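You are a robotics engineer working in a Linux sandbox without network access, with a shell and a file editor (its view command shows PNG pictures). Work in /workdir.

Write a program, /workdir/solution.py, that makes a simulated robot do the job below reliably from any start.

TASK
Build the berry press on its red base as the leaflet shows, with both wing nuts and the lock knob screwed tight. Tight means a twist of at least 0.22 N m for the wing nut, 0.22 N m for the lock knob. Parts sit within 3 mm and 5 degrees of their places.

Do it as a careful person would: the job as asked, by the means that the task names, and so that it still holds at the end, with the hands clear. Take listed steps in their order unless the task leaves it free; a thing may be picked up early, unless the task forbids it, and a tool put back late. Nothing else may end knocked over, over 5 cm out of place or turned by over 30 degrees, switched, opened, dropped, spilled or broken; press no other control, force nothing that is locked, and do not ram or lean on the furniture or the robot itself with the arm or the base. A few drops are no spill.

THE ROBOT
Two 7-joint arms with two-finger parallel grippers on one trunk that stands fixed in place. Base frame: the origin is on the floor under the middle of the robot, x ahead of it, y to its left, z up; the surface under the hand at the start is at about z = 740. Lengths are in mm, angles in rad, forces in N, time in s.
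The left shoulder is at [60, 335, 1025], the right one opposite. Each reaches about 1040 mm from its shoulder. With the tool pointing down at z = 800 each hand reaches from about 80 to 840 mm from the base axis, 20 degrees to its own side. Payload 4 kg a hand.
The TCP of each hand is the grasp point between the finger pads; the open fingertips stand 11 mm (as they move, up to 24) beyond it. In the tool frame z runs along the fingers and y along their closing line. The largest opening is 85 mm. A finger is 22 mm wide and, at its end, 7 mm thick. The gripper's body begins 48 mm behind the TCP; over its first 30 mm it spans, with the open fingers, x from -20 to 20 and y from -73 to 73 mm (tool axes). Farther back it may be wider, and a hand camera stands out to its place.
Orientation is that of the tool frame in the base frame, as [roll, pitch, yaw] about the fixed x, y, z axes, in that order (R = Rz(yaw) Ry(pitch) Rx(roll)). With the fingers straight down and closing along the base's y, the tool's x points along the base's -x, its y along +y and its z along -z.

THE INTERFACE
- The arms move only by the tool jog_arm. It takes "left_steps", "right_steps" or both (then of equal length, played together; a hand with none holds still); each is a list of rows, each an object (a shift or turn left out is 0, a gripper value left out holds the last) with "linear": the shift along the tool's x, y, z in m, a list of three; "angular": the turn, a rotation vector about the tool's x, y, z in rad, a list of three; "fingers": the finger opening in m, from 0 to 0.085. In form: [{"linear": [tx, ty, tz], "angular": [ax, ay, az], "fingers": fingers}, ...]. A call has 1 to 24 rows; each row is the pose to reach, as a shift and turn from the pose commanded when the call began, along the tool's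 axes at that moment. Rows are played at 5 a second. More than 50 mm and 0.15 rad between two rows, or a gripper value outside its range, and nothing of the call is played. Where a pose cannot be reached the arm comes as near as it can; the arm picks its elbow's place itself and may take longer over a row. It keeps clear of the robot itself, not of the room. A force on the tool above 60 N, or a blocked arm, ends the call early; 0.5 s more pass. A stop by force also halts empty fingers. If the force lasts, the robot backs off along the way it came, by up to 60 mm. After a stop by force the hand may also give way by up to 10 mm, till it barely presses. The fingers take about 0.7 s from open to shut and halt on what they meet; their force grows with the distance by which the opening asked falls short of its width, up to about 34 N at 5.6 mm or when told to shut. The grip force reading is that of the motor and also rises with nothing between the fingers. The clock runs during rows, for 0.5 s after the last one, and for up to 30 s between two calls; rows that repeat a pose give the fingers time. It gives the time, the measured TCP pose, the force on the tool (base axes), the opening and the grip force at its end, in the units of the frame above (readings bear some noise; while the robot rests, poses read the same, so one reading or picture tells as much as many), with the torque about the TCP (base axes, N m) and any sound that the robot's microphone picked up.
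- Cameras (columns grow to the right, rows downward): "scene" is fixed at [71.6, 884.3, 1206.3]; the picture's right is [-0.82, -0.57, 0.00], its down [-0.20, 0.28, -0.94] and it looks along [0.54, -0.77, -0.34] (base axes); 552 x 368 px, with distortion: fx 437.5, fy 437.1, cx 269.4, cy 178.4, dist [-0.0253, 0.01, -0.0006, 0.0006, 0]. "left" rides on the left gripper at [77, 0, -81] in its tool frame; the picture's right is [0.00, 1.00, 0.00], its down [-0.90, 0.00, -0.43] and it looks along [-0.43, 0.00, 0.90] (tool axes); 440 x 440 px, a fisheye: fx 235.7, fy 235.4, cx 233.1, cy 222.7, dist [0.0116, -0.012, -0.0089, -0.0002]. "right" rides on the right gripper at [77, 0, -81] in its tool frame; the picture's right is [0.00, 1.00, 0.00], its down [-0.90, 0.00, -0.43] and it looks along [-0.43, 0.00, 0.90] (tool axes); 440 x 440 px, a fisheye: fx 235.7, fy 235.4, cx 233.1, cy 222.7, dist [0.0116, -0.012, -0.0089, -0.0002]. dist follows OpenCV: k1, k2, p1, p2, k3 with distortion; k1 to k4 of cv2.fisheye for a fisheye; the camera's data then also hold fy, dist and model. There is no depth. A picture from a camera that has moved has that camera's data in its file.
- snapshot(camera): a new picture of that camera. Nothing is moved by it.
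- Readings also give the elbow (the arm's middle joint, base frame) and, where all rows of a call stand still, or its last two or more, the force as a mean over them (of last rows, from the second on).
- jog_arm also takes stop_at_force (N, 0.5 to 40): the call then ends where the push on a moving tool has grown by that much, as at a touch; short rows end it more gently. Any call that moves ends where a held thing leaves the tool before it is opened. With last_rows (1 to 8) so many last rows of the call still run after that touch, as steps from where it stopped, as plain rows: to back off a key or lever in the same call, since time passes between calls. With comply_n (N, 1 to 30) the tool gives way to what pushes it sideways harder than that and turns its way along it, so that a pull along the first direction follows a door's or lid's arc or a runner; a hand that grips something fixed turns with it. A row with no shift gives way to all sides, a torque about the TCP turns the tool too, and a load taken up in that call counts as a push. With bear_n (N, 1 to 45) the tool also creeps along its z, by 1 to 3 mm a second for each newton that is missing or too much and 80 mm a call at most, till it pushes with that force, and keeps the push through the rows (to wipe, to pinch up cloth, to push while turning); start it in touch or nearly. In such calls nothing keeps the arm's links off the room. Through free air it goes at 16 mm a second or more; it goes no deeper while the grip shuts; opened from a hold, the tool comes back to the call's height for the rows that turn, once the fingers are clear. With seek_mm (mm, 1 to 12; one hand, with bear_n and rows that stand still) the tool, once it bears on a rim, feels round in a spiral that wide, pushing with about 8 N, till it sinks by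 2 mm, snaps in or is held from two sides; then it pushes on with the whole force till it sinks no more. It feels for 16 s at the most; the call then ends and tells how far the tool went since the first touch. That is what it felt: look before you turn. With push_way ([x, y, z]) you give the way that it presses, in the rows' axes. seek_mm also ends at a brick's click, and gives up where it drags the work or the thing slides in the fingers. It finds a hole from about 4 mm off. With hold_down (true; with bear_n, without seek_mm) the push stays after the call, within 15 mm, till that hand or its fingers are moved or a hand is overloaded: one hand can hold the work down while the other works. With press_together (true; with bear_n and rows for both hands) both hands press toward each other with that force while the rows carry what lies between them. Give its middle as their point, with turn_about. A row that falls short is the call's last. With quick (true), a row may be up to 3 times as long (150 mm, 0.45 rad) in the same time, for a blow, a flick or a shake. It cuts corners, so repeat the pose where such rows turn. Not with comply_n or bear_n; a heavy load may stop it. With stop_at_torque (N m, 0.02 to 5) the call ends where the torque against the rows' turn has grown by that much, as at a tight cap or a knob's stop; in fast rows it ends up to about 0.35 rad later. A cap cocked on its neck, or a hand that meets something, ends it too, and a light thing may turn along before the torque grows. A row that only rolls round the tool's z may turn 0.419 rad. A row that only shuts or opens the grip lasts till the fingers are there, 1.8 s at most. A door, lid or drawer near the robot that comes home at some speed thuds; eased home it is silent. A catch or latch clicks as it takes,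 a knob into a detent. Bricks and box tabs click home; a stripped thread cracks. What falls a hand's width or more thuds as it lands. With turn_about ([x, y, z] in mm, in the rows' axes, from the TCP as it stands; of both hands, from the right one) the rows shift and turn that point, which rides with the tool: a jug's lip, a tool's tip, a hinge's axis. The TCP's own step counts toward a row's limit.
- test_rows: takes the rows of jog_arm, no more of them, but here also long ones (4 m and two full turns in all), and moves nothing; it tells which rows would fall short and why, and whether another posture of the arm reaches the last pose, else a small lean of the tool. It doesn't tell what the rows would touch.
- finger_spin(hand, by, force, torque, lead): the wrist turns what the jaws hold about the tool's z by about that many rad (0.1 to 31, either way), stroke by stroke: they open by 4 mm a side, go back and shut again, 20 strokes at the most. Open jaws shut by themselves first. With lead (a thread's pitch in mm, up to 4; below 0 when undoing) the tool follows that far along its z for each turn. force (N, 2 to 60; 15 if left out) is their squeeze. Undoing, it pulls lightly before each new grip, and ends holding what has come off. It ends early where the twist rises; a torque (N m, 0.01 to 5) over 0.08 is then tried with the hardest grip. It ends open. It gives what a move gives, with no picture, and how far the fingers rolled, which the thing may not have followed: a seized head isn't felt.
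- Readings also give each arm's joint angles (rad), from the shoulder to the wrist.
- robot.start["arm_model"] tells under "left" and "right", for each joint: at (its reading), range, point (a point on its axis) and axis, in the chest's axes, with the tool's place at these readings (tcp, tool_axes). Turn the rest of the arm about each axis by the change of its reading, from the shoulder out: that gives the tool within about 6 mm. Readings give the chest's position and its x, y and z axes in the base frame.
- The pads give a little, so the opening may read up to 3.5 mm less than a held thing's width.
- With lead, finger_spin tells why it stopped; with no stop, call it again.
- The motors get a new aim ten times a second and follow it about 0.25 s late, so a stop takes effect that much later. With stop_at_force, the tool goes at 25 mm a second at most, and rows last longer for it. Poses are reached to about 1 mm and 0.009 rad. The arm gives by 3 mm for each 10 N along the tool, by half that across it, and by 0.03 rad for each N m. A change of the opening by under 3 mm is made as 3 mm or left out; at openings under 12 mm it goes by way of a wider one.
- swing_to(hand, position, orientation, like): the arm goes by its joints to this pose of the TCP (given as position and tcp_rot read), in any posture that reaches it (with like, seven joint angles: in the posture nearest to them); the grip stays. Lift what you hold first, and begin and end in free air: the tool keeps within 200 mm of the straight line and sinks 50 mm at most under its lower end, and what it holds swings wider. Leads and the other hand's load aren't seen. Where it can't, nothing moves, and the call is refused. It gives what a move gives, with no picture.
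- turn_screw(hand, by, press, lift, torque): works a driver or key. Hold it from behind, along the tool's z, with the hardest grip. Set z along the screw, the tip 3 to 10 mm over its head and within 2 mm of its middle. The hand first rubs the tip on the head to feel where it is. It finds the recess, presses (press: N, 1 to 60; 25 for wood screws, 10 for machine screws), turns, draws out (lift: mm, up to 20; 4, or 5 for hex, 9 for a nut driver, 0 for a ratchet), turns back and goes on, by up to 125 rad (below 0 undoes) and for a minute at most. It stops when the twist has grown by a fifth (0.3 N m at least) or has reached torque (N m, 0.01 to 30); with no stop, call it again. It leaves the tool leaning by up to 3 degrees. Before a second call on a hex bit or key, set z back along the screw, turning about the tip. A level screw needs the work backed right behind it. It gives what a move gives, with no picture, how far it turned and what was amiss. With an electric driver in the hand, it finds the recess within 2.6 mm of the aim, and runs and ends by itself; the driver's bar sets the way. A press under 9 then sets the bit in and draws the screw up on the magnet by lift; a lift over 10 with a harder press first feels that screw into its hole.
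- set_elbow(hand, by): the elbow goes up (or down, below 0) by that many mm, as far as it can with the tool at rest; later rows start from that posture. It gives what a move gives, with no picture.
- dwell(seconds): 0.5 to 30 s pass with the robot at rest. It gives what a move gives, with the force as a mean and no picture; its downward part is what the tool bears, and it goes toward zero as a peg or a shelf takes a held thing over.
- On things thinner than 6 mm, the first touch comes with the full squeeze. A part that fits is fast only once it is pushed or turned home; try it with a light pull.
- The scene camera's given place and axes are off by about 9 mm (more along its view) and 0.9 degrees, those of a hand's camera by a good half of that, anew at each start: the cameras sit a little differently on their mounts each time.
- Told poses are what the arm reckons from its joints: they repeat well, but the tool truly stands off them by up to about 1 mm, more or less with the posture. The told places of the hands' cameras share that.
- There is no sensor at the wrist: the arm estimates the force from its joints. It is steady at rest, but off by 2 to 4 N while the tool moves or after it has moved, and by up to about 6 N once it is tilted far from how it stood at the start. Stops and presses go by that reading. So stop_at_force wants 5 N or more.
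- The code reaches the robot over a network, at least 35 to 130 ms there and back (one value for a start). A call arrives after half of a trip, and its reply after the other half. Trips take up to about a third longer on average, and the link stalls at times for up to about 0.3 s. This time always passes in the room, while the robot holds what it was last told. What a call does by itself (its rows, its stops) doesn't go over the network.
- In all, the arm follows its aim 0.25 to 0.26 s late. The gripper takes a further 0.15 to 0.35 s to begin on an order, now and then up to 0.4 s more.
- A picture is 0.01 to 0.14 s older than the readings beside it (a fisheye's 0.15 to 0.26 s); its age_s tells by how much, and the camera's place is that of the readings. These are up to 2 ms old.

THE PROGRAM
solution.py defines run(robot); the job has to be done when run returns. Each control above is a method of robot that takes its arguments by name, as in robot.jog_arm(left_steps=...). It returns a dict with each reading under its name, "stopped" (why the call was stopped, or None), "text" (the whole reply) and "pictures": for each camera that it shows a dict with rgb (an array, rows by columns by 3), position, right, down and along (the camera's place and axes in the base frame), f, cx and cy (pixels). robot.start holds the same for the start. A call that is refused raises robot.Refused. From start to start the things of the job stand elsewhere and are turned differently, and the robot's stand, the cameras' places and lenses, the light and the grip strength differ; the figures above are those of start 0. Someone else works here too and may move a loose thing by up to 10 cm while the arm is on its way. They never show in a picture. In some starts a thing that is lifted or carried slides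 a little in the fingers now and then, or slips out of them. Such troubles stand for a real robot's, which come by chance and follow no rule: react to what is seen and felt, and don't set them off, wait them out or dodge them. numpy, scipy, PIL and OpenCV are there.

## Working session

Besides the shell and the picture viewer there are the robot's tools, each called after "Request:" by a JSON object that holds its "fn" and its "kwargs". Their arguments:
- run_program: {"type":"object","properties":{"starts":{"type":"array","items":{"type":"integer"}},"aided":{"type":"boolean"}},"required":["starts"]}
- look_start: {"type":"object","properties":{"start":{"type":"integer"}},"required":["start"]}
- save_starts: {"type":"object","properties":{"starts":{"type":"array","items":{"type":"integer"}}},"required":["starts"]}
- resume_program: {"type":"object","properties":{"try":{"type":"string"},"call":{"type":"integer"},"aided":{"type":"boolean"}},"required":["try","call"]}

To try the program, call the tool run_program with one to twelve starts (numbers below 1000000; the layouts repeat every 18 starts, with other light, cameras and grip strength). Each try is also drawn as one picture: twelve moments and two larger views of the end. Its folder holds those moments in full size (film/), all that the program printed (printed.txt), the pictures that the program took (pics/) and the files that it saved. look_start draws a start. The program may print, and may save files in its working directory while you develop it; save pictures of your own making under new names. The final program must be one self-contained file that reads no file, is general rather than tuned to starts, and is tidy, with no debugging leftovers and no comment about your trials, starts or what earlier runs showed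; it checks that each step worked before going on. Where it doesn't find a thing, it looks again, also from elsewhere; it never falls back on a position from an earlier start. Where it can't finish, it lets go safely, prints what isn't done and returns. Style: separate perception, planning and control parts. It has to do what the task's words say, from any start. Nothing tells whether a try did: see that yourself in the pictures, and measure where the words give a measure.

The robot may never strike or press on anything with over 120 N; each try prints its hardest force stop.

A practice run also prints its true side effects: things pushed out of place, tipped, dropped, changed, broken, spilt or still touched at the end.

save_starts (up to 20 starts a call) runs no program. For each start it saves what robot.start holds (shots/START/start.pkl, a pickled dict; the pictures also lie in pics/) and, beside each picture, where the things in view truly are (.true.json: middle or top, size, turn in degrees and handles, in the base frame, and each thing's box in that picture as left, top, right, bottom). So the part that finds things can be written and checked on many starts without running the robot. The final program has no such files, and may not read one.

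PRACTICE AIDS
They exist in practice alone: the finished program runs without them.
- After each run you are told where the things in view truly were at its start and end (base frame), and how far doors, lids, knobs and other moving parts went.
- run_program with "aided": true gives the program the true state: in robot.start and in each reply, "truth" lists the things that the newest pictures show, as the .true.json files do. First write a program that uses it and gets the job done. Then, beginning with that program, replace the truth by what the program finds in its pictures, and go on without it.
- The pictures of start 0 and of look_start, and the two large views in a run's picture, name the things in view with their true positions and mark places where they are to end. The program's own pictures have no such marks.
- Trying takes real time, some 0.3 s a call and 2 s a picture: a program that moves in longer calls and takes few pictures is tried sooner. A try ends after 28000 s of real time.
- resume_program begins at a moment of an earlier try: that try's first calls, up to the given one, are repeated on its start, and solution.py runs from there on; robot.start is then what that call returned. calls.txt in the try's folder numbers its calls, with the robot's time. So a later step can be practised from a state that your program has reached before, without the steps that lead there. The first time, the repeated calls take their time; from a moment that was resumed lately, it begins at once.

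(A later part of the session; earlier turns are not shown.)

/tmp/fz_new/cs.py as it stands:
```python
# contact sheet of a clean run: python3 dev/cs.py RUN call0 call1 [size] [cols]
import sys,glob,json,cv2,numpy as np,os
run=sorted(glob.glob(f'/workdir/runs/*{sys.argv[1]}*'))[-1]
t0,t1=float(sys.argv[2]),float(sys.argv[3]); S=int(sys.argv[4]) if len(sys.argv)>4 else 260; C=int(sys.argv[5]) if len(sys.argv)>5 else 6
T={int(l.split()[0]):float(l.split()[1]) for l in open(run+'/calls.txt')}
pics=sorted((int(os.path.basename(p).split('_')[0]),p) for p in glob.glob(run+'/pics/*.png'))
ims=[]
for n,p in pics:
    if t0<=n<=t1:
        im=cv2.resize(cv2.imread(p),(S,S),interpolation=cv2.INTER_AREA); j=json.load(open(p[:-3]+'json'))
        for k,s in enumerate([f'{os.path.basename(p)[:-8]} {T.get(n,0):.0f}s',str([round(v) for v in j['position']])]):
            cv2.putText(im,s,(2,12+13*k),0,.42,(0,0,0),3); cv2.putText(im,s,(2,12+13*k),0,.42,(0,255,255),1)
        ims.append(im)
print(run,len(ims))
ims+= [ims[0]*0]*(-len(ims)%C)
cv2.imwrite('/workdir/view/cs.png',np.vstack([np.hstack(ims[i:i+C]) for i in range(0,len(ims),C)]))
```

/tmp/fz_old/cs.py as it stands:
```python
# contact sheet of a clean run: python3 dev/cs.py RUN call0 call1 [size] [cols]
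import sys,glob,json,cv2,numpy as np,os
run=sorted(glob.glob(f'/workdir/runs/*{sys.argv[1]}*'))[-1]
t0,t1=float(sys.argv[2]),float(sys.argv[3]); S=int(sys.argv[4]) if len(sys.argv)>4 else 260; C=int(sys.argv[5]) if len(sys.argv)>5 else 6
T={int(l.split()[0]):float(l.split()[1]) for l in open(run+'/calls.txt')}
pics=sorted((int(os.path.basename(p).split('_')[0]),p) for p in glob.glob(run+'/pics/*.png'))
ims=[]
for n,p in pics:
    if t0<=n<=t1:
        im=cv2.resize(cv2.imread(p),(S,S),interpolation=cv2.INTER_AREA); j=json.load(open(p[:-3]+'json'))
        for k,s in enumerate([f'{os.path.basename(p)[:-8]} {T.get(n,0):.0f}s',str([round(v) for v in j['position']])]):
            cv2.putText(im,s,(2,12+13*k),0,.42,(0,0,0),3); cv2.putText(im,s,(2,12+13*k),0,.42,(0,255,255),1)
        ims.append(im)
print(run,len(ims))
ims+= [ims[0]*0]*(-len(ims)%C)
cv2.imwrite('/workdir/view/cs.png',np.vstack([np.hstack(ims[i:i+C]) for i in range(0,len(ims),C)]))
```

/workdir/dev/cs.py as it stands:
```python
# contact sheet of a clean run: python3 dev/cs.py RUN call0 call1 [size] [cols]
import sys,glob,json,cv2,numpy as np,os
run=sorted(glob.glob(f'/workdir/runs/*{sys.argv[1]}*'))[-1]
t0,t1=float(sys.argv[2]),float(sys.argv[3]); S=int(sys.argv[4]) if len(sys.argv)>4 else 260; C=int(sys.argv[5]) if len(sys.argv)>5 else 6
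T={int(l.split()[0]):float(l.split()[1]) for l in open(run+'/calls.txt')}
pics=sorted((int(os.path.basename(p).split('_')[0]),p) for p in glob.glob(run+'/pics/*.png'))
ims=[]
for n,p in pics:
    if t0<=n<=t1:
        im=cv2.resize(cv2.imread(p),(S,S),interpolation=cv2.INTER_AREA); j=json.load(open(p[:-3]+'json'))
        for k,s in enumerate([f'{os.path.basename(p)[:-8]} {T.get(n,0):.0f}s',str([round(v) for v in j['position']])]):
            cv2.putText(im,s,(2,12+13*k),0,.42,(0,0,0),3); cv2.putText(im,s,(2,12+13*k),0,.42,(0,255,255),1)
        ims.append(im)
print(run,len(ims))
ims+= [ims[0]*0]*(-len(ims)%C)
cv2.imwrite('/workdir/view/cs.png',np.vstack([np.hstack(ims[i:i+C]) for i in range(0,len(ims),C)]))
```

Request:
{"fn": "run_program", "kwargs": {"starts": [4096,4097,4098,4099,4100,4101,4102,4103,4104,4105,4106], "aided": false}}

```text
start 4096: the program ran to its end; ended at 2364 s after 1258 calls; force stops 0; side effects: none; picture: runs/037_start4096/film.png
truly, at the start (base frame, mm): berry press base middle [429.0, -514.0, 849.0], turned -43.0 degrees; oak stave middle [880.0, -241.0, 797.0], turned 127.0 degrees; oak stave middle [774.0, -272.0, 751.0], turned -70.0 degrees; oak stave middle [680.0, -91.0, 746.0], turned -29.0 degrees; oak stave middle [798.0, -506.0, 746.0], turned 103.0 degrees; oak stave middle [604.0, -348.0, 746.0], turned -96.0 degrees; oak stave middle [466.0, -332.0, 746.0], turned -29.0 degrees; oak stave middle [646.0, -563.0, 746.0], turned 93.0 degrees; oak stave middle [907.0, -383.0, 746.0], turned -127.0 degrees; basket hoop middle [577.0, -253.0, 751.0], turned 57.0 degrees; sieve sleeve middle [365.0, -716.0, 802.0], turned -157.0 degrees; wooden plunger middle [383.0, -903.0, 804.0], turned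 -144.0 degrees; press crossbar middle [125.0, -777.0, 755.0], turned -153.0 degrees; press handle middle [562.0, -673.0, 749.0], turned -171.0 degrees; wing nut middle [465.0, -810.0, 749.0], turned -63.0 degrees; wing nut middle [193.0, -893.0, 749.0], turned 169.0 degrees
truly, at the end (base frame, mm): berry press base middle [429.0, -515.0, 849.0], turned -43.0 degrees; oak stave middle [478.0, -545.0, 837.0], turned 137.0 degrees; oak stave middle [493.0, -504.0, 837.0], turned -178.0 degrees; oak stave middle [438.0, -563.0, 837.0], turned 92.0 degrees; oak stave middle [475.0, -464.0, 837.0], turned -133.0 degrees; oak stave middle [380.0, -508.0, 837.0], turned 2.0 degrees; oak stave middle [398.0, -548.0, 837.0], turned 47.0 degrees; oak stave middle [435.0, -449.0, 837.0], turned -88.0 degrees; oak stave middle [395.0, -468.0, 837.0], turned -43.0 degrees; basket hoop middle [437.0, -506.0, 886.0], turned -47.0 degrees; sieve sleeve middle [436.0, -507.0, 842.0], turned 110.0 degrees; wooden plunger middle [436.0, -506.0, 844.0], turned -137.0 degrees; press crossbar middle [435.0, -506.0, 963.0], turned 137.0 degrees; press handle middle [436.0, -507.0, 993.0], turned 137.0 degrees; wing nut middle [514.0, -579.0, 958.0], turned 87.0 degrees; wing nut middle [359.0, -434.0, 958.0], turned -53.0 degrees

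start 4097: the program ran to its end; ended at 1684 s after 921 calls; force stops 0; side effects: none; picture: runs/037_start4097/film.png
truly, at the start (base frame, mm): berry press base middle [675.0, -90.0, 849.0], turned -86.0 degrees; oak stave middle [615.0, 244.0, 746.0], turned -4.0 degrees; oak stave middle [620.0, 88.0, 746.0], turned -11.0 degrees; oak stave middle [859.0, 317.0, 746.0], turned 148.0 degrees; oak stave middle [579.0, 333.0, 746.0], turned -165.0 degrees; oak stave middle [477.0, 346.0, 746.0], turned -176.0 degrees; oak stave middle [472.0, 280.0, 746.0], turned 12.0 degrees; oak stave middle [786.0, 231.0, 768.0], turned 0.0 degrees; oak stave middle [657.0, 319.0, 752.0], turned -135.0 degrees; basket hoop middle [498.0, 161.0, 751.0], turned -5.0 degrees; sieve sleeve middle [789.0, -339.0, 802.0], turned -52.0 degrees; wooden plunger middle [556.0, -562.0, 804.0], turned -131.0 degrees; press crossbar middle [414.0, -413.0, 789.0], turned -93.0 degrees; press handle middle [531.0, -123.0, 749.0], turned 89.0 degrees; wing nut middle [400.0, -152.0, 749.0], turned -98.0 degrees; wing nut middle [635.0, -264.0, 749.0], turned 6.0 degrees
truly, at the end (base frame, mm): berry press base middle [675.0, -90.0, 849.0], turned -86.0 degrees; oak stave middle [743.0, -86.0, 837.0], turned 4.0 degrees; oak stave middle [683.0, -32.0, 837.0], turned -86.0 degrees; oak stave middle [644.0, -52.0, 837.0], turned -41.0 degrees; oak stave middle [649.0, -132.0, 837.0], turned 49.0 degrees; oak stave middle [630.0, -93.0, 837.0], turned -176.0 degrees; oak stave middle [724.0, -46.0, 837.0], turned -131.0 degrees; basket hoop middle [687.0, -89.0, 886.0], turned -17.0 degrees; sieve sleeve middle [687.0, -89.0, 842.0], turned -39.0 degrees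; wooden plunger middle [688.0, -89.0, 844.0], turned -82.0 degrees; press crossbar middle [687.0, -90.0, 963.0], turned 93.0 degrees; press handle middle [687.0, -90.0, 993.0], turned 94.0 degrees; wing nut middle [680.0, 17.0, 958.0], turned 117.0 degrees; wing nut middle [693.0, -195.0, 958.0], turned 50.0 degrees; lock knob middle [687.0, -90.0, 1017.0], turned 25.0 degrees; crossbar rest middle [475.0, -370.0, 753.0], turned -90.0 degrees

start 4098: the program ran to its end; ended at 1961 s after 1082 calls; force stops 0; side effects: none; picture: runs/037_start4098/film.png
truly, at the start (base frame, mm): berry press base middle [705.0, 143.0, 849.0], turned 178.0 degrees; oak stave middle [526.0, 615.0, 746.0], turned 11.0 degrees; oak stave middle [491.0, 237.0, 746.0], turned 77.0 degrees; oak stave middle [638.0, 535.0, 746.0], turned -21.0 degrees; oak stave middle [672.0, 496.0, 752.0], turned -82.0 degrees; oak stave middle [849.0, 502.0, 746.0], turned 113.0 degrees; oak stave middle [712.0, 212.0, 746.0], turned 24.0 degrees; oak stave middle [780.0, 483.0, 751.0], turned -136.0 degrees; oak stave middle [819.0, 377.0, 751.0], turned 180.0 degrees; basket hoop middle [500.0, 375.0, 751.0], turned -85.0 degrees; sieve sleeve middle [496.0, 89.0, 802.0], turned 124.0 degrees; wooden plunger middle [765.0, -68.0, 804.0], turned -156.0 degrees; press crossbar middle [524.0, -295.0, 789.0], turned -95.0 degrees; press handle middle [594.0, -64.0, 749.0], turned -88.0 degrees; wing nut middle [587.0, -352.0, 749.0], turned 34.0 degrees; wing nut middle [517.0, -43.0, 749.0], turned 65.0 degrees
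truly, at the end (base frame, mm): berry press base middle [705.0, 143.0, 849.0], turned 178.0 degrees; oak stave middle [666.0, 173.0, 837.0], turned -47.0 degrees; oak stave middle [662.0, 93.0, 837.0], turned 43.0 degrees; oak stave middle [761.0, 129.0, 837.0], turned 178.0 degrees; oak stave middle [647.0, 134.0, 837.0], turned -2.0 degrees; oak stave middle [743.0, 89.0, 837.0], turned 133.0 degrees; oak stave middle [702.0, 74.0, 837.0], turned -92.0 degrees; oak stave middle [746.0, 170.0, 837.0], turned -137.0 degrees; oak stave middle [707.0, 188.0, 837.0], turned -92.0 degrees; basket hoop middle [704.0, 131.0, 886.0], turned -11.0 degrees; sieve sleeve middle [705.0, 131.0, 842.0], turned 107.0 degrees; wooden plunger middle [703.0, 132.0, 844.0], turned -143.0 degrees; press crossbar middle [704.0, 132.0, 963.0], turned -2.0 degrees; press handle middle [704.0, 131.0, 993.0], turned -2.0 degrees; wing nut middle [598.0, 136.0, 958.0], turned 81.0 degrees; wing nut middle [810.0, 127.0, 958.0], turned -3.0 degrees

start 4099: the program ran to its end; ended at 1686 s after 948 calls; force stops 0; side effects: none; picture: runs/037_start4099/film.png
truly, at the start (base frame, mm): berry press base middle [613.0, -30.0, 849.0], turned -90.0 degrees; oak stave middle [483.0, 439.0, 746.0], turned -105.0 degrees; oak stave middle [752.0, 14.0, 746.0], turned -157.0 degrees; oak stave middle [688.0, 132.0, 746.0], turned 177.0 degrees; oak stave middle [806.0, 124.0, 746.0], turned -58.0 degrees; oak stave middle [501.0, 391.0, 746.0], turned -176.0 degrees; oak stave middle [664.0, 456.0, 746.0], turned -140.0 degrees; oak stave middle [441.0, 318.0, 746.0], turned -12.0 degrees; oak stave middle [414.0, 237.0, 746.0], turned -153.0 degrees; basket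 hoop middle [533.0, 188.0, 751.0], turned -93.0 degrees; sieve sleeve middle [700.0, -302.0, 802.0], turned -142.0 degrees; wooden plunger middle [768.0, -458.0, 804.0], turned -84.0 degrees; press crossbar middle [442.0, -103.0, 789.0], turned -97.0 degrees; press handle middle [767.0, -138.0, 749.0], turned 83.0 degrees; wing nut middle [610.0, -477.0, 749.0], turned -161.0 degrees; wing nut middle [542.0, -195.0, 749.0], turned -92.0 degrees
truly, at the end (base frame, mm): berry press base middle [613.0, -30.0, 849.0], turned -90.0 degrees; oak stave middle [665.0, 10.0, 837.0], turned -135.0 degrees; oak stave middle [625.0, -87.0, 837.0], turned 90.0 degrees; oak stave middle [584.0, -71.0, 837.0], turned 45.0 degrees; oak stave middle [625.0, 27.0, 837.0], turned -91.0 degrees; oak stave middle [568.0, -30.0, 837.0], turned 0.0 degrees; oak stave middle [585.0, 10.0, 837.0], turned -45.0 degrees; basket hoop middle [624.0, -30.0, 886.0], turned -153.0 degrees; sieve sleeve middle [624.0, -31.0, 842.0], turned -54.0 degrees; wooden plunger middle [624.0, -30.0, 844.0], turned -37.0 degrees; press crossbar middle [624.0, -29.0, 963.0], turned 90.0 degrees; press handle middle [624.0, -30.0, 993.0], turned 90.0 degrees; wing nut middle [625.0, 76.0, 958.0], turned 72.0 degrees; wing nut middle [625.0, -136.0, 958.0], turned 43.0 degrees; lock knob middle [624.0, -29.0, 1017.0], turned -13.0 degrees; crossbar rest middle [475.0, -320.0, 753.0], turned -90.0 degrees

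start 4100: the program ran to its end; ended at 1808 s after 989 calls; force stops 0; side effects: none; picture: runs/037_start4100/film.png
truly, at the start (base frame, mm): berry press base middle [627.0, -90.0, 849.0], turned -89.0 degrees; oak stave middle [464.0, 443.0, 746.0], turned -12.0 degrees; oak stave middle [586.0, 381.0, 746.0], turned -151.0 degrees; oak stave middle [718.0, 322.0, 746.0], turned -165.0 degrees; oak stave middle [473.0, -59.0, 746.0], turned 80.0 degrees; oak stave middle [816.0, 148.0, 746.0], turned 169.0 degrees; oak stave middle [556.0, 83.0, 746.0], turned 90.0 degrees; oak stave middle [840.0, 294.0, 746.0], turned -47.0 degrees; oak stave middle [671.0, 67.0, 746.0], turned 123.0 degrees; basket hoop middle [529.0, 199.0, 751.0], turned 172.0 degrees; sieve sleeve middle [713.0, -286.0, 802.0], turned -17.0 degrees; wooden plunger middle [782.0, -432.0, 804.0], turned 33.0 degrees; press crossbar middle [384.0, -271.0, 755.0], turned 93.0 degrees; press handle middle [663.0, -566.0, 749.0], turned 22.0 degrees; wing nut middle [786.0, -96.0, 749.0], turned -71.0 degrees; wing nut middle [659.0, -397.0, 749.0], turned -175.0 degrees
truly, at the end (base frame, mm): berry press base middle [627.0, -90.0, 849.0], turned -90.0 degrees; oak stave middle [581.0, -90.0, 837.0], turned 0.0 degrees; oak stave middle [598.0, -50.0, 837.0], turned -44.0 degrees; oak stave middle [599.0, -130.0, 837.0], turned -135.0 degrees; oak stave middle [678.0, -49.0, 837.0], turned -135.0 degrees; oak stave middle [638.0, -33.0, 837.0], turned 91.0 degrees; basket hoop middle [638.0, -90.0, 886.0], turned 142.0 degrees; sieve sleeve middle [639.0, -90.0, 842.0], turned -41.0 degrees; wooden plunger middle [639.0, -89.0, 844.0], turned 64.0 degrees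; press crossbar middle [638.0, -90.0, 963.0], turned -89.0 degrees; press handle middle [638.0, -90.0, 993.0], turned 90.0 degrees; wing nut middle [638.0, 16.0, 958.0], turned 63.0 degrees; wing nut middle [639.0, -196.0, 958.0], turned 138.0 degrees; lock knob middle [638.0, -90.0, 1017.0], turned -119.0 degrees

start 4101: the program ran to its end; ended at 1685 s after 928 calls; force stops 0; side effects: none; picture: runs/037_start4101/film.png
truly, at the start (base frame, mm): berry press base middle [613.0, 20.0, 849.0], turned -90.0 degrees; oak stave middle [711.0, 462.0, 746.0], turned 139.0 degrees; oak stave middle [804.0, 191.0, 746.0], turned -74.0 degrees; oak stave middle [556.0, 41.0, 746.0], turned -15.0 degrees; oak stave middle [647.0, 165.0, 746.0], turned 114.0 degrees; oak stave middle [496.0, 378.0, 746.0], turned 14.0 degrees; oak stave middle [603.0, 420.0, 746.0], turned 30.0 degrees; oak stave middle [419.0, 138.0, 746.0], turned 172.0 degrees; oak stave middle [729.0, 182.0, 797.0], turned -162.0 degrees; basket hoop middle [520.0, 270.0, 751.0], turned -90.0 degrees; sieve sleeve middle [893.0, -283.0, 802.0], turned -77.0 degrees; wooden plunger middle [704.0, -441.0, 804.0], turned 69.0 degrees; press crossbar middle [496.0, -387.0, 794.0], turned -76.0 degrees; press handle middle [714.0, -205.0, 749.0], turned 127.0 degrees; wing nut middle [777.0, 68.0, 749.0], turned 49.0 degrees; wing nut middle [627.0, -315.0, 749.0], turned -54.0 degrees
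truly, at the end (base frame, mm): berry press base middle [613.0, 20.0, 849.0], turned -90.0 degrees; oak stave middle [585.0, 60.0, 837.0], turned -45.0 degrees; oak stave middle [625.0, -37.0, 837.0], turned 90.0 degrees; oak stave middle [585.0, -20.0, 837.0], turned 45.0 degrees; oak stave middle [625.0, 77.0, 837.0], turned -90.0 degrees; oak stave middle [568.0, 20.0, 837.0], turned 0.0 degrees; oak stave middle [665.0, -20.0, 837.0], turned -45.0 degrees; oak stave middle [665.0, 60.0, 837.0], turned -135.0 degrees; basket hoop middle [624.0, 19.0, 886.0], turned 165.0 degrees; sieve sleeve middle [625.0, 20.0, 842.0], turned -75.0 degrees; wooden plunger middle [625.0, 20.0, 844.0], turned 111.0 degrees; press crossbar middle [624.0, 20.0, 963.0], turned 90.0 degrees; press handle middle [714.0, -205.0, 749.0], turned 127.0 degrees; wing nut middle [625.0, 126.0, 958.0], turned 84.0 degrees; lock knob middle [431.0, 443.0, 754.0], turned 170.0 degrees; crossbar rest middle [475.0, -270.0, 753.0], turned -90.0 degrees
Stopped: a wing nut is nowhere to be seen. Not done: 1 x wing nut, 1 x handle, 1 x lock knob

start 4102: the program ran to its end; ended at 1799 s after 1003 calls; force stops 0; side effects: none; picture: runs/037_start4102/film.png
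truly, at the start (base frame, mm): berry press base middle [482.0, 465.0, 849.0], turned -104.0 degrees; oak stave middle [550.0, 803.0, 746.0], turned -166.0 degrees; oak stave middle [465.0, 924.0, 746.0], turned -24.0 degrees; oak stave middle [547.0, 644.0, 746.0], turned 96.0 degrees; oak stave middle [324.0, 933.0, 746.0], turned 99.0 degrees; oak stave middle [207.0, 831.0, 746.0], turned 143.0 degrees; oak stave middle [223.0, 517.0, 746.0], turned -173.0 degrees; oak stave middle [312.0, 609.0, 746.0], turned -103.0 degrees; oak stave middle [610.0, 661.0, 746.0], turned 146.0 degrees; basket hoop middle [110.0, 730.0, 751.0], turned 136.0 degrees; sieve sleeve middle [741.0, 384.0, 802.0], turned -30.0 degrees; wooden plunger middle [949.0, 391.0, 804.0], turned -65.0 degrees; press crossbar middle [654.0, 196.0, 792.0], turned 142.0 degrees; press handle middle [694.0, 286.0, 749.0], turned -61.0 degrees; wing nut middle [865.0, 129.0, 749.0], turned 147.0 degrees; wing nut middle [815.0, 218.0, 749.0], turned 64.0 degrees
truly, at the end (base frame, mm): berry press base middle [482.0, 465.0, 849.0], turned -104.0 degrees; oak stave middle [445.0, 433.0, 837.0], turned 31.0 degrees; oak stave middle [507.0, 518.0, 837.0], turned 76.0 degrees; oak stave middle [464.0, 511.0, 837.0], turned 121.0 degrees; oak stave middle [480.0, 408.0, 837.0], turned 76.0 degrees; oak stave middle [548.0, 449.0, 837.0], turned -14.0 degrees; oak stave middle [542.0, 492.0, 837.0], turned 31.0 degrees; oak stave middle [439.0, 476.0, 837.0], turned -14.0 degrees; oak stave middle [523.0, 414.0, 837.0], turned -58.0 degrees; basket hoop middle [493.0, 463.0, 886.0], turned -73.0 degrees; sieve sleeve middle [493.0, 462.0, 842.0], turned -132.0 degrees; wooden plunger middle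 [495.0, 462.0, 844.0], turned -138.0 degrees; press crossbar middle [493.0, 464.0, 963.0], turned 76.0 degrees; press handle middle [494.0, 463.0, 993.0], turned 76.0 degrees; wing nut middle [468.0, 360.0, 958.0], turned 167.0 degrees; wing nut middle [519.0, 565.0, 958.0], turned 3.0 degrees

start 4103: the program ran to its end; ended at 1650 s after 909 calls; force stops 0; side effects: none; picture: runs/037_start4103/film.png
truly, at the start (base frame, mm): berry press base middle [528.0, -10.0, 849.0], turned -88.0 degrees; oak stave middle [809.0, 150.0, 746.0], turned 69.0 degrees; oak stave middle [699.0, 14.0, 746.0], turned -73.0 degrees; oak stave middle [499.0, 437.0, 746.0], turned 107.0 degrees; oak stave middle [847.0, 374.0, 746.0], turned 80.0 degrees; oak stave middle [689.0, 18.0, 758.0], turned -82.0 degrees; oak stave middle [676.0, 137.0, 746.0], turned -145.0 degrees; oak stave middle [567.0, 338.0, 746.0], turned -110.0 degrees; oak stave middle [648.0, 373.0, 753.0], turned -94.0 degrees; basket hoop middle [501.0, 213.0, 751.0], turned -95.0 degrees; sieve sleeve middle [755.0, -196.0, 802.0], turned 30.0 degrees; wooden plunger middle [775.0, -469.0, 804.0], turned 22.0 degrees; press crossbar middle [521.0, -314.0, 789.0], turned 13.0 degrees; press handle middle [799.0, 4.0, 749.0], turned -100.0 degrees; wing nut middle [750.0, -372.0, 749.0], turned 99.0 degrees; wing nut middle [542.0, -551.0, 749.0], turned 90.0 degrees
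truly, at the end (base frame, mm): berry press base middle [528.0, -10.0, 849.0], turned -88.0 degrees; oak stave middle [497.0, 29.0, 837.0], turned -43.0 degrees; oak stave middle [482.0, -12.0, 837.0], turned 2.0 degrees; oak stave middle [501.0, -52.0, 837.0], turned 47.0 degrees; oak stave middle [596.0, -7.0, 837.0], turned 2.0 degrees; oak stave middle [578.0, 32.0, 837.0], turned 47.0 degrees; oak stave middle [581.0, -49.0, 837.0], turned 137.0 degrees; oak stave middle [541.0, -67.0, 837.0], turned 92.0 degrees; basket hoop middle [539.0, -9.0, 886.0], turned 177.0 degrees; sieve sleeve middle [539.0, -10.0, 842.0], turned 93.0 degrees; wooden plunger middle [539.0, -10.0, 844.0], turned 72.0 degrees; press crossbar middle [539.0, -11.0, 963.0], turned 92.0 degrees; press handle middle [540.0, -10.0, 993.0], turned -88.0 degrees; wing nut middle [543.0, -116.0, 958.0], turned 127.0 degrees; wing nut middle [535.0, 96.0, 958.0], turned 90.0 degrees; lock knob middle [539.0, -11.0, 1017.0], turned -19.0 degrees

start 4104: the program ran to its end; ended at 1721 s after 971 calls; force stops 0; side effects: bp nut1 is still touched; picture: runs/037_start4104/film.png
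truly, at the start (base frame, mm): berry press base middle [619.0, 12.0, 849.0], turned -88.0 degrees; oak stave middle [621.0, 186.0, 746.0], turned 109.0 degrees; oak stave middle [579.0, 440.0, 746.0], turned 46.0 degrees; oak stave middle [458.0, 90.0, 746.0], turned -40.0 degrees; oak stave middle [780.0, 59.0, 746.0], turned 141.0 degrees; oak stave middle [660.0, 478.0, 797.0], turned -85.0 degrees; oak stave middle [728.0, 406.0, 751.0], turned -90.0 degrees; oak stave middle [823.0, 217.0, 746.0], turned 47.0 degrees; oak stave middle [888.0, 409.0, 746.0], turned -43.0 degrees; basket hoop middle [514.0, 274.0, 751.0], turned -76.0 degrees; sieve sleeve middle [767.0, -182.0, 802.0], turned 173.0 degrees; wooden plunger middle [833.0, -309.0, 804.0], turned -80.0 degrees; press crossbar middle [516.0, -371.0, 789.0], turned 71.0 degrees; press handle middle [628.0, -238.0, 749.0], turned -82.0 degrees; wing nut middle [725.0, -383.0, 749.0], turned 160.0 degrees; wing nut middle [755.0, -456.0, 749.0], turned 52.0 degrees
truly, at the end (base frame, mm): berry press base middle [619.0, 12.0, 849.0], turned -88.0 degrees; oak stave middle [687.0, 14.0, 837.0], turned 2.0 degrees; oak stave middle [591.0, -30.0, 837.0], turned 47.0 degrees; oak stave middle [573.0, 10.0, 837.0], turned 2.0 degrees; oak stave middle [669.0, 54.0, 837.0], turned 47.0 degrees; oak stave middle [632.0, -45.0, 837.0], turned -88.0 degrees; oak stave middle [628.0, 69.0, 837.0], turned -89.0 degrees; oak stave middle [671.0, -27.0, 837.0], turned -43.0 degrees; oak stave middle [588.0, 51.0, 837.0], turned -43.0 degrees; basket hoop middle [630.0, 12.0, 886.0], turned 75.0 degrees; sieve sleeve middle [630.0, 12.0, 842.0], turned -168.0 degrees; wooden plunger middle [629.0, 12.0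, 844.0], turned -53.0 degrees; press crossbar middle [630.0, 11.0, 963.0], turned -89.0 degrees; press handle middle [628.0, -238.0, 749.0], turned -82.0 degrees; wing nut middle [627.0, 118.0, 958.0], turned 92.0 degrees; lock knob middle [489.0, 409.0, 754.0], turned 146.0 degrees
Stopped: a wing nut is nowhere to be seen. Not done: 1 x wing nut, 1 x handle, 1 x lock knob

start 4105: the program ran to its end; ended at 1658 s after 914 calls; force stops 0; side effects: none; picture: runs/037_start4105/film.png
truly, at the start (base frame, mm): berry press base middle [628.0, 1.0, 849.0], turned 0.0 degrees; oak stave middle [430.0, 110.0, 746.0], turned -19.0 degrees; oak stave middle [592.0, 162.0, 746.0], turned 98.0 degrees; oak stave middle [466.0, 455.0, 746.0], turned -45.0 degrees; oak stave middle [558.0, 229.0, 769.0], turned 179.0 degrees; oak stave middle [785.0, 186.0, 746.0], turned 125.0 degrees; oak stave middle [775.0, 441.0, 746.0], turned -149.0 degrees; oak stave middle [623.0, 539.0, 746.0], turned 49.0 degrees; oak stave middle [593.0, 418.0, 746.0], turned 85.0 degrees; basket hoop middle [527.0, 283.0, 751.0], turned -91.0 degrees; sieve sleeve middle [751.0, -161.0, 802.0], turned 92.0 degrees; wooden plunger middle [839.0, -323.0, 804.0], turned 46.0 degrees; press crossbar middle [470.0, -217.0, 797.0], turned -89.0 degrees; press handle middle [604.0, -235.0, 749.0], turned -62.0 degrees; wing nut middle [727.0, -352.0, 749.0], turned -25.0 degrees; wing nut middle [589.0, -379.0, 749.0], turned 122.0 degrees
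truly, at the end (base frame, mm): berry press base middle [628.0, 1.0, 849.0], turned 0.0 degrees; oak stave middle [571.0, 13.0, 837.0], turned 0.0 degrees; oak stave middle [668.0, 53.0, 837.0], turned 45.0 degrees; oak stave middle [628.0, -44.0, 837.0], turned 90.0 degrees; oak stave middle [668.0, -27.0, 837.0], turned -44.0 degrees; oak stave middle [588.0, -27.0, 837.0], turned 45.0 degrees; oak stave middle [627.0, 70.0, 837.0], turned -90.0 degrees; oak stave middle [587.0, 53.0, 837.0], turned -44.0 degrees; oak stave middle [685.0, 13.0, 837.0], turned -180.0 degrees; basket hoop middle [627.0, 13.0, 886.0], turned 44.0 degrees; sieve sleeve middle [627.0, 12.0, 842.0], turned 123.0 degrees; wooden plunger middle [626.0, 13.0, 844.0], turned 76.0 degrees; press crossbar middle [628.0, 12.0, 963.0], turned -180.0 degrees; press handle middle [628.0, 12.0, 993.0], turned -179.0 degrees; wing nut middle [522.0, 12.0, 958.0], turned 128.0 degrees; wing nut middle [734.0, 13.0, 958.0], turned 135.0 degrees

start 4106: the program ran to its end; ended at 2760 s after 1094 calls; force stops 0; side effects: none; picture: runs/037_start4106/film.png
truly, at the start (base frame, mm): berry press base middle [614.0, 20.0, 849.0], turned -90.0 degrees; oak stave middle [419.0, 325.0, 746.0], turned -33.0 degrees; oak stave middle [489.0, 454.0, 746.0], turned -27.0 degrees; oak stave middle [406.0, 127.0, 746.0], turned -1.0 degrees; oak stave middle [592.0, 420.0, 746.0], turned 47.0 degrees; oak stave middle [831.0, 389.0, 746.0], turned 163.0 degrees; oak stave middle [625.0, 568.0, 746.0], turned 92.0 degrees; oak stave middle [475.0, 144.0, 746.0], turned -107.0 degrees; oak stave middle [493.0, 374.0, 746.0], turned -66.0 degrees; basket hoop middle [520.0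, 270.0, 751.0], turned -90.0 degrees; sieve sleeve middle [783.0, -80.0, 802.0], turned 93.0 degrees; wooden plunger middle [763.0, -339.0, 804.0], turned 49.0 degrees; press crossbar middle [452.0, -395.0, 797.0], turned 92.0 degrees; press handle middle [620.0, -199.0, 749.0], turned -83.0 degrees; wing nut middle [613.0, -329.0, 749.0], turned 34.0 degrees; wing nut middle [541.0, -339.0, 749.0], turned -148.0 degrees
truly, at the end (base frame, mm): berry press base middle [614.0, 20.0, 849.0], turned -90.0 degrees; oak stave middle [568.0, 20.0, 837.0], turned 0.0 degrees; oak stave middle [485.0, 458.0, 746.0], turned 145.0 degrees; oak stave middle [625.0, -37.0, 837.0], turned 90.0 degrees; oak stave middle [584.0, 427.0, 746.0], turned -141.0 degrees; oak stave middle [831.0, 389.0, 746.0], turned 163.0 degrees; oak stave middle [625.0, 568.0, 746.0], turned 92.0 degrees; oak stave middle [682.0, 20.0, 837.0], turned 0.0 degrees; oak stave middle [494.0, 374.0, 746.0], turned 160.0 degrees; basket hoop middle [516.0, 250.0, 751.0], turned -95.0 degrees; sieve sleeve middle [783.0, -80.0, 802.0], turned 93.0 degrees; wooden plunger middle [763.0, -339.0, 804.0], turned 49.0 degrees; press crossbar middle [452.0, -395.0, 797.0], turned 92.0 degrees; press handle middle [620.0, -199.0, 749.0], turned -83.0 degrees; wing nut middle [613.0, -329.0, 749.0], turned 34.0 degrees; wing nut middle [541.0, -339.0, 749.0], turned -148.0 degrees
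Stopped: a stave is nowhere to be seen. Not done: 5 x stave, 1 x hoop, 1 x sleeve, 1 x plunger, 1 x crossbar, 2 x wing nut, 1 x handle, 1 x lock knob
```

```bash
cd /workdir && md5sum solution.py dev/solution_v13.py && for s in 4101 4104 4106; do echo $s; ls runs/037_start$s/pics | grep png | sed 's/_.*//' | tr '\n' ' '; echo; done
```

```text
891cba05854e3ef8e4912de9151b9758  solution.py
891cba05854e3ef8e4912de9151b9758  dev/solution_v13.py
4101
000 000 000 008 011 015 018 022 027 031 034 038 042 045 049 054 057 061 072 075 079 084 090 094 104 108 111 117 122 130 140 145 149 154 159 164 174 182 185 190 196 200 209 221 225 230 235 240 249 254 257 262 267 273 283 286 289 294 299 304 313 316 324 328 338 342 345 350 355 359 368 371 376 381 386 395 398 404 410 413 422 425 432 437 440 449 453 458 464 469 478 488 492 497 501 596 600 609 613 620 623 626 640 644 647 650 661 664 667 670 673 676 679 682 686 690 693 696 699 702 705 709 712 718 721 724 727 730 733 737 740 743 746 749 752 756 759 763 766 771 774 777 780 783 786 789 792 797 800 803 806 809 813 817 820 823 826 829 833 836 839 842 845 849 852 855 858 861 864 868 871 877 880 883 886 889 892 896 899 902 905 908 911 914 918 923 926 929 932 935 938 941 944 947 950 954 957 960 963 966 971 975 978 981 984 
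4104
000 000 000 008 011 015 018 022 025 031 034 038 041 045 048 052 057 061 072 076 080 086 091 095 1002 1005 1008 1011 1014 1017 1021 1024 1028 1032 105 114 117 123 129 132 142 147 151 156 162 169 178 183 186 195 200 204 213 223 227 232 237 242 251 255 258 263 268 273 282 290 297 301 310 313 317 322 327 330 341 344 348 353 362 365 373 376 385 388 392 397 402 406 416 420 425 430 435 444 447 453 458 462 471 474 480 486 489 498 502 507 513 516 525 533 537 542 546 639 643 653 657 664 668 679 683 687 690 700 705 710 713 718 721 724 727 730 733 737 740 743 746 749 752 757 760 763 767 770 773 776 779 783 786 789 792 796 799 802 805 809 812 816 820 823 827 830 833 836 839 843 846 849 852 855 858 862 866 870 874 877 880 883 886 889 892 896 899 902 905 909 913 917 920 923 926 929 932 935 938 942 945 948 951 955 958 961 964 968 971 975 979 982 985 988 991 994 998 
4106
000 000 000 008 012 015 019 023 028 032 035 039 042 046 049 054 058 062 065 070 074 077 084 088 093 098 1005 1008 1012 1017 1022 1026 102 1031 1034 1037 1040 1045 1048 1051 1054 1057 105 1060 1063 1066 1069 1073 1076 1079 1082 1086 108 1091 1095 1098 1103 1106 1112 1115 1129 112 1132 1135 1139 1145 1148 1151 115 118 123 128 132 136 141 146 149 153 158 168 172 175 180 185 188 192 197 204 207 214 217 228 234 239 242 250 253 256 260 263 268 271 275 279 284 287 291 295 300 303 307 312 315 326 329 332 336 344 347 351 355 358 361 364 367 370 374 377 380 383 387 390 393 396 399 403 407 410 416 419 422 427 430 433 440 444 448 451 455 459 463 468 477 486 489 494 499 502 512 516 519 524 529 533 536 539 542 546 549 553 556 559 562 565 568 571 574 578 582 585 588 591 595 598 604 607 610 613 616 619 622 626 629 633 636 646 649 652 656 659 662 665 668 671 675 678 681 684 687 693 697 700 705 708 711 714 724 727 731 735 740 743 747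 750 755 758 761 765 768 771 774 777 780 784 787 790 793 799 804 809 812 817 820 826 829 843 846 849 853 858 861 864 867 872 875 878 881 886 889 892 896 899 902 905 909 912 915 918 921 924 927 930 933 936 939 942 945 956 959 963 970 979 984 991 996 
```

View /workdir/runs/037_start4106/film.png

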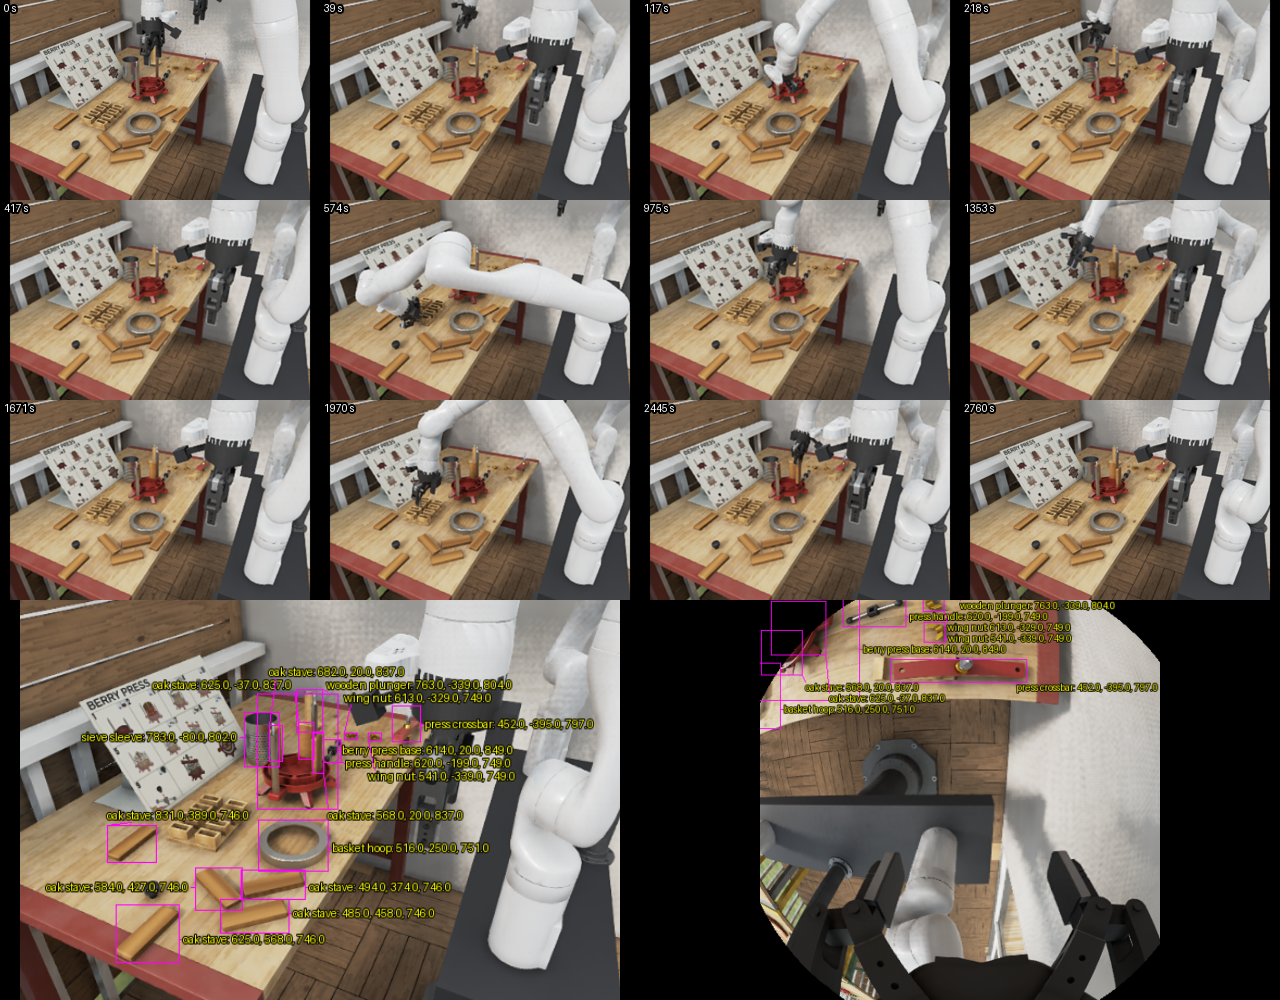

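View /workdir/runs/037_start4104/film.png

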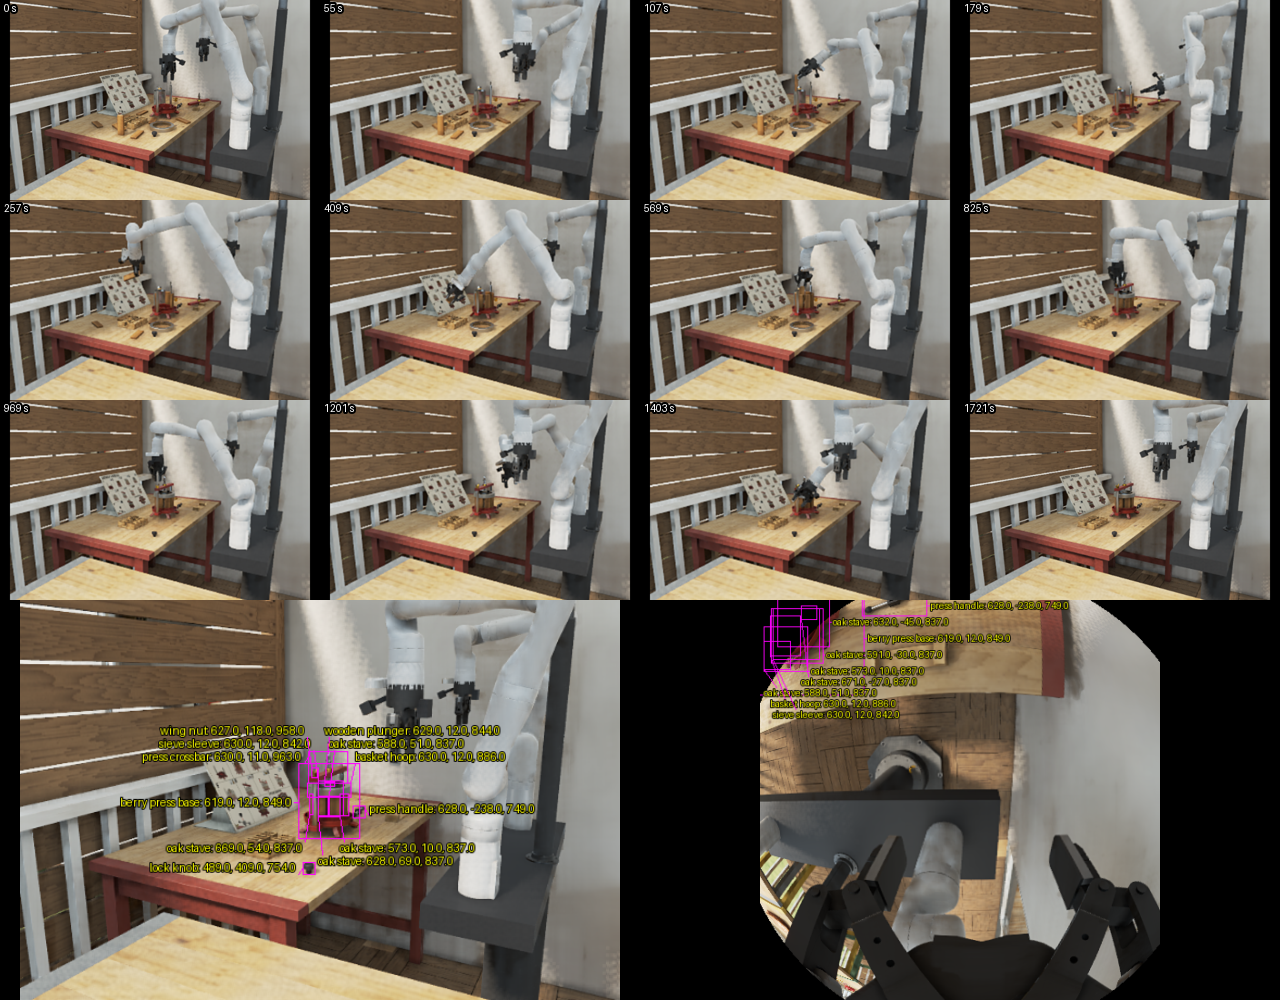

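View /workdir/runs/037_start4101/film.png

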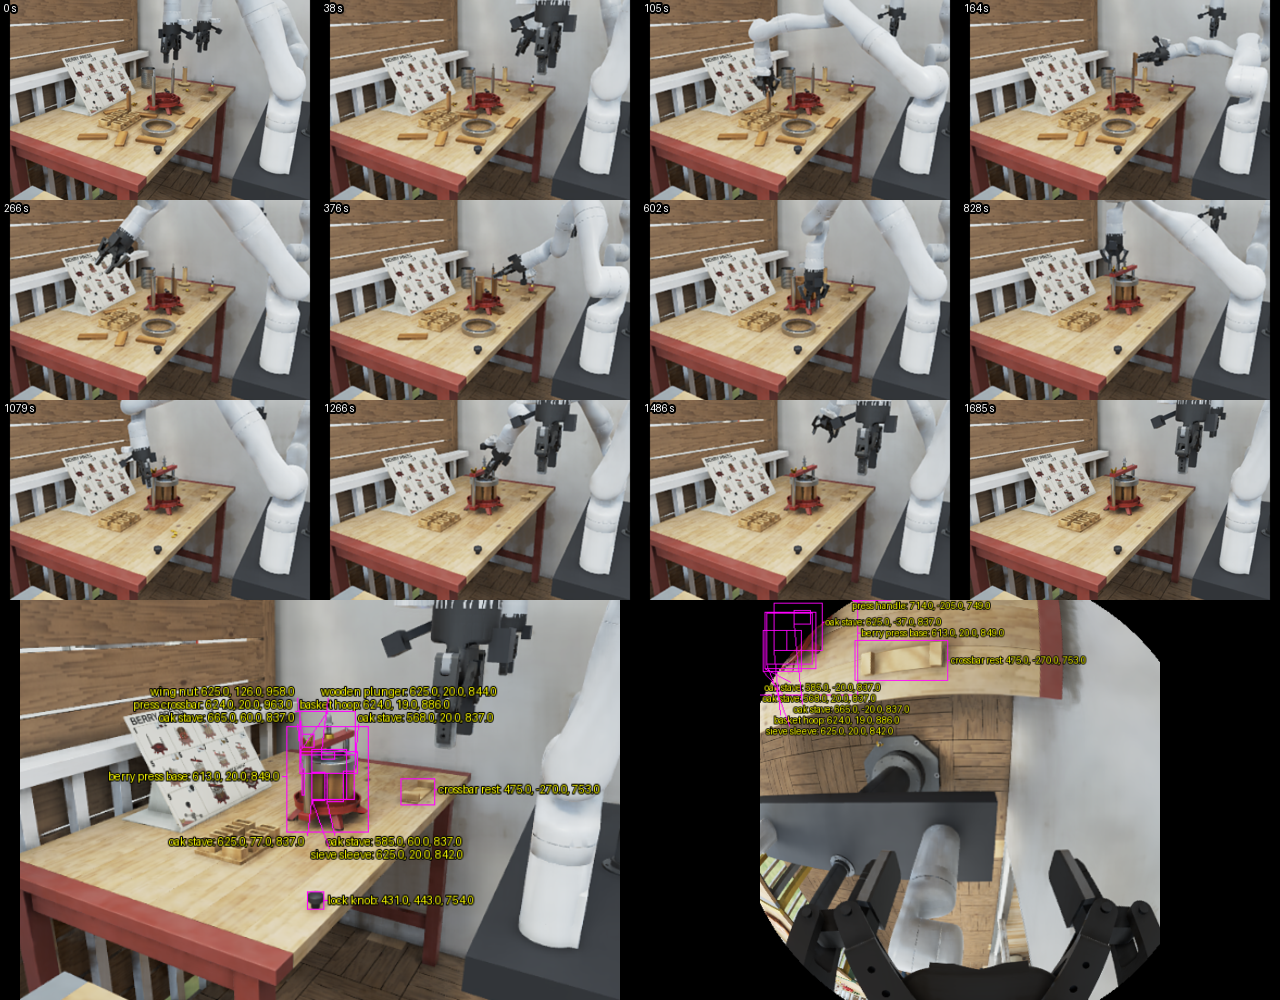

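```bash
cd /workdir && python3 dev/cs.py 037_start4101 596 690 230 7 && cp view/cs.png view/cs4101.png && python3 dev/cs.py 037_start4104 639 730 230 7 && cp view/cs.png view/cs4104.png && python3 dev/cs.py 037_start4106 0 200 200 8 && cp view/cs.png view/cs4106.png
```

```text
/workdir/runs/037_start4101 21
/workdir/runs/037_start4104 19
/workdir/runs/037_start4106 49
```

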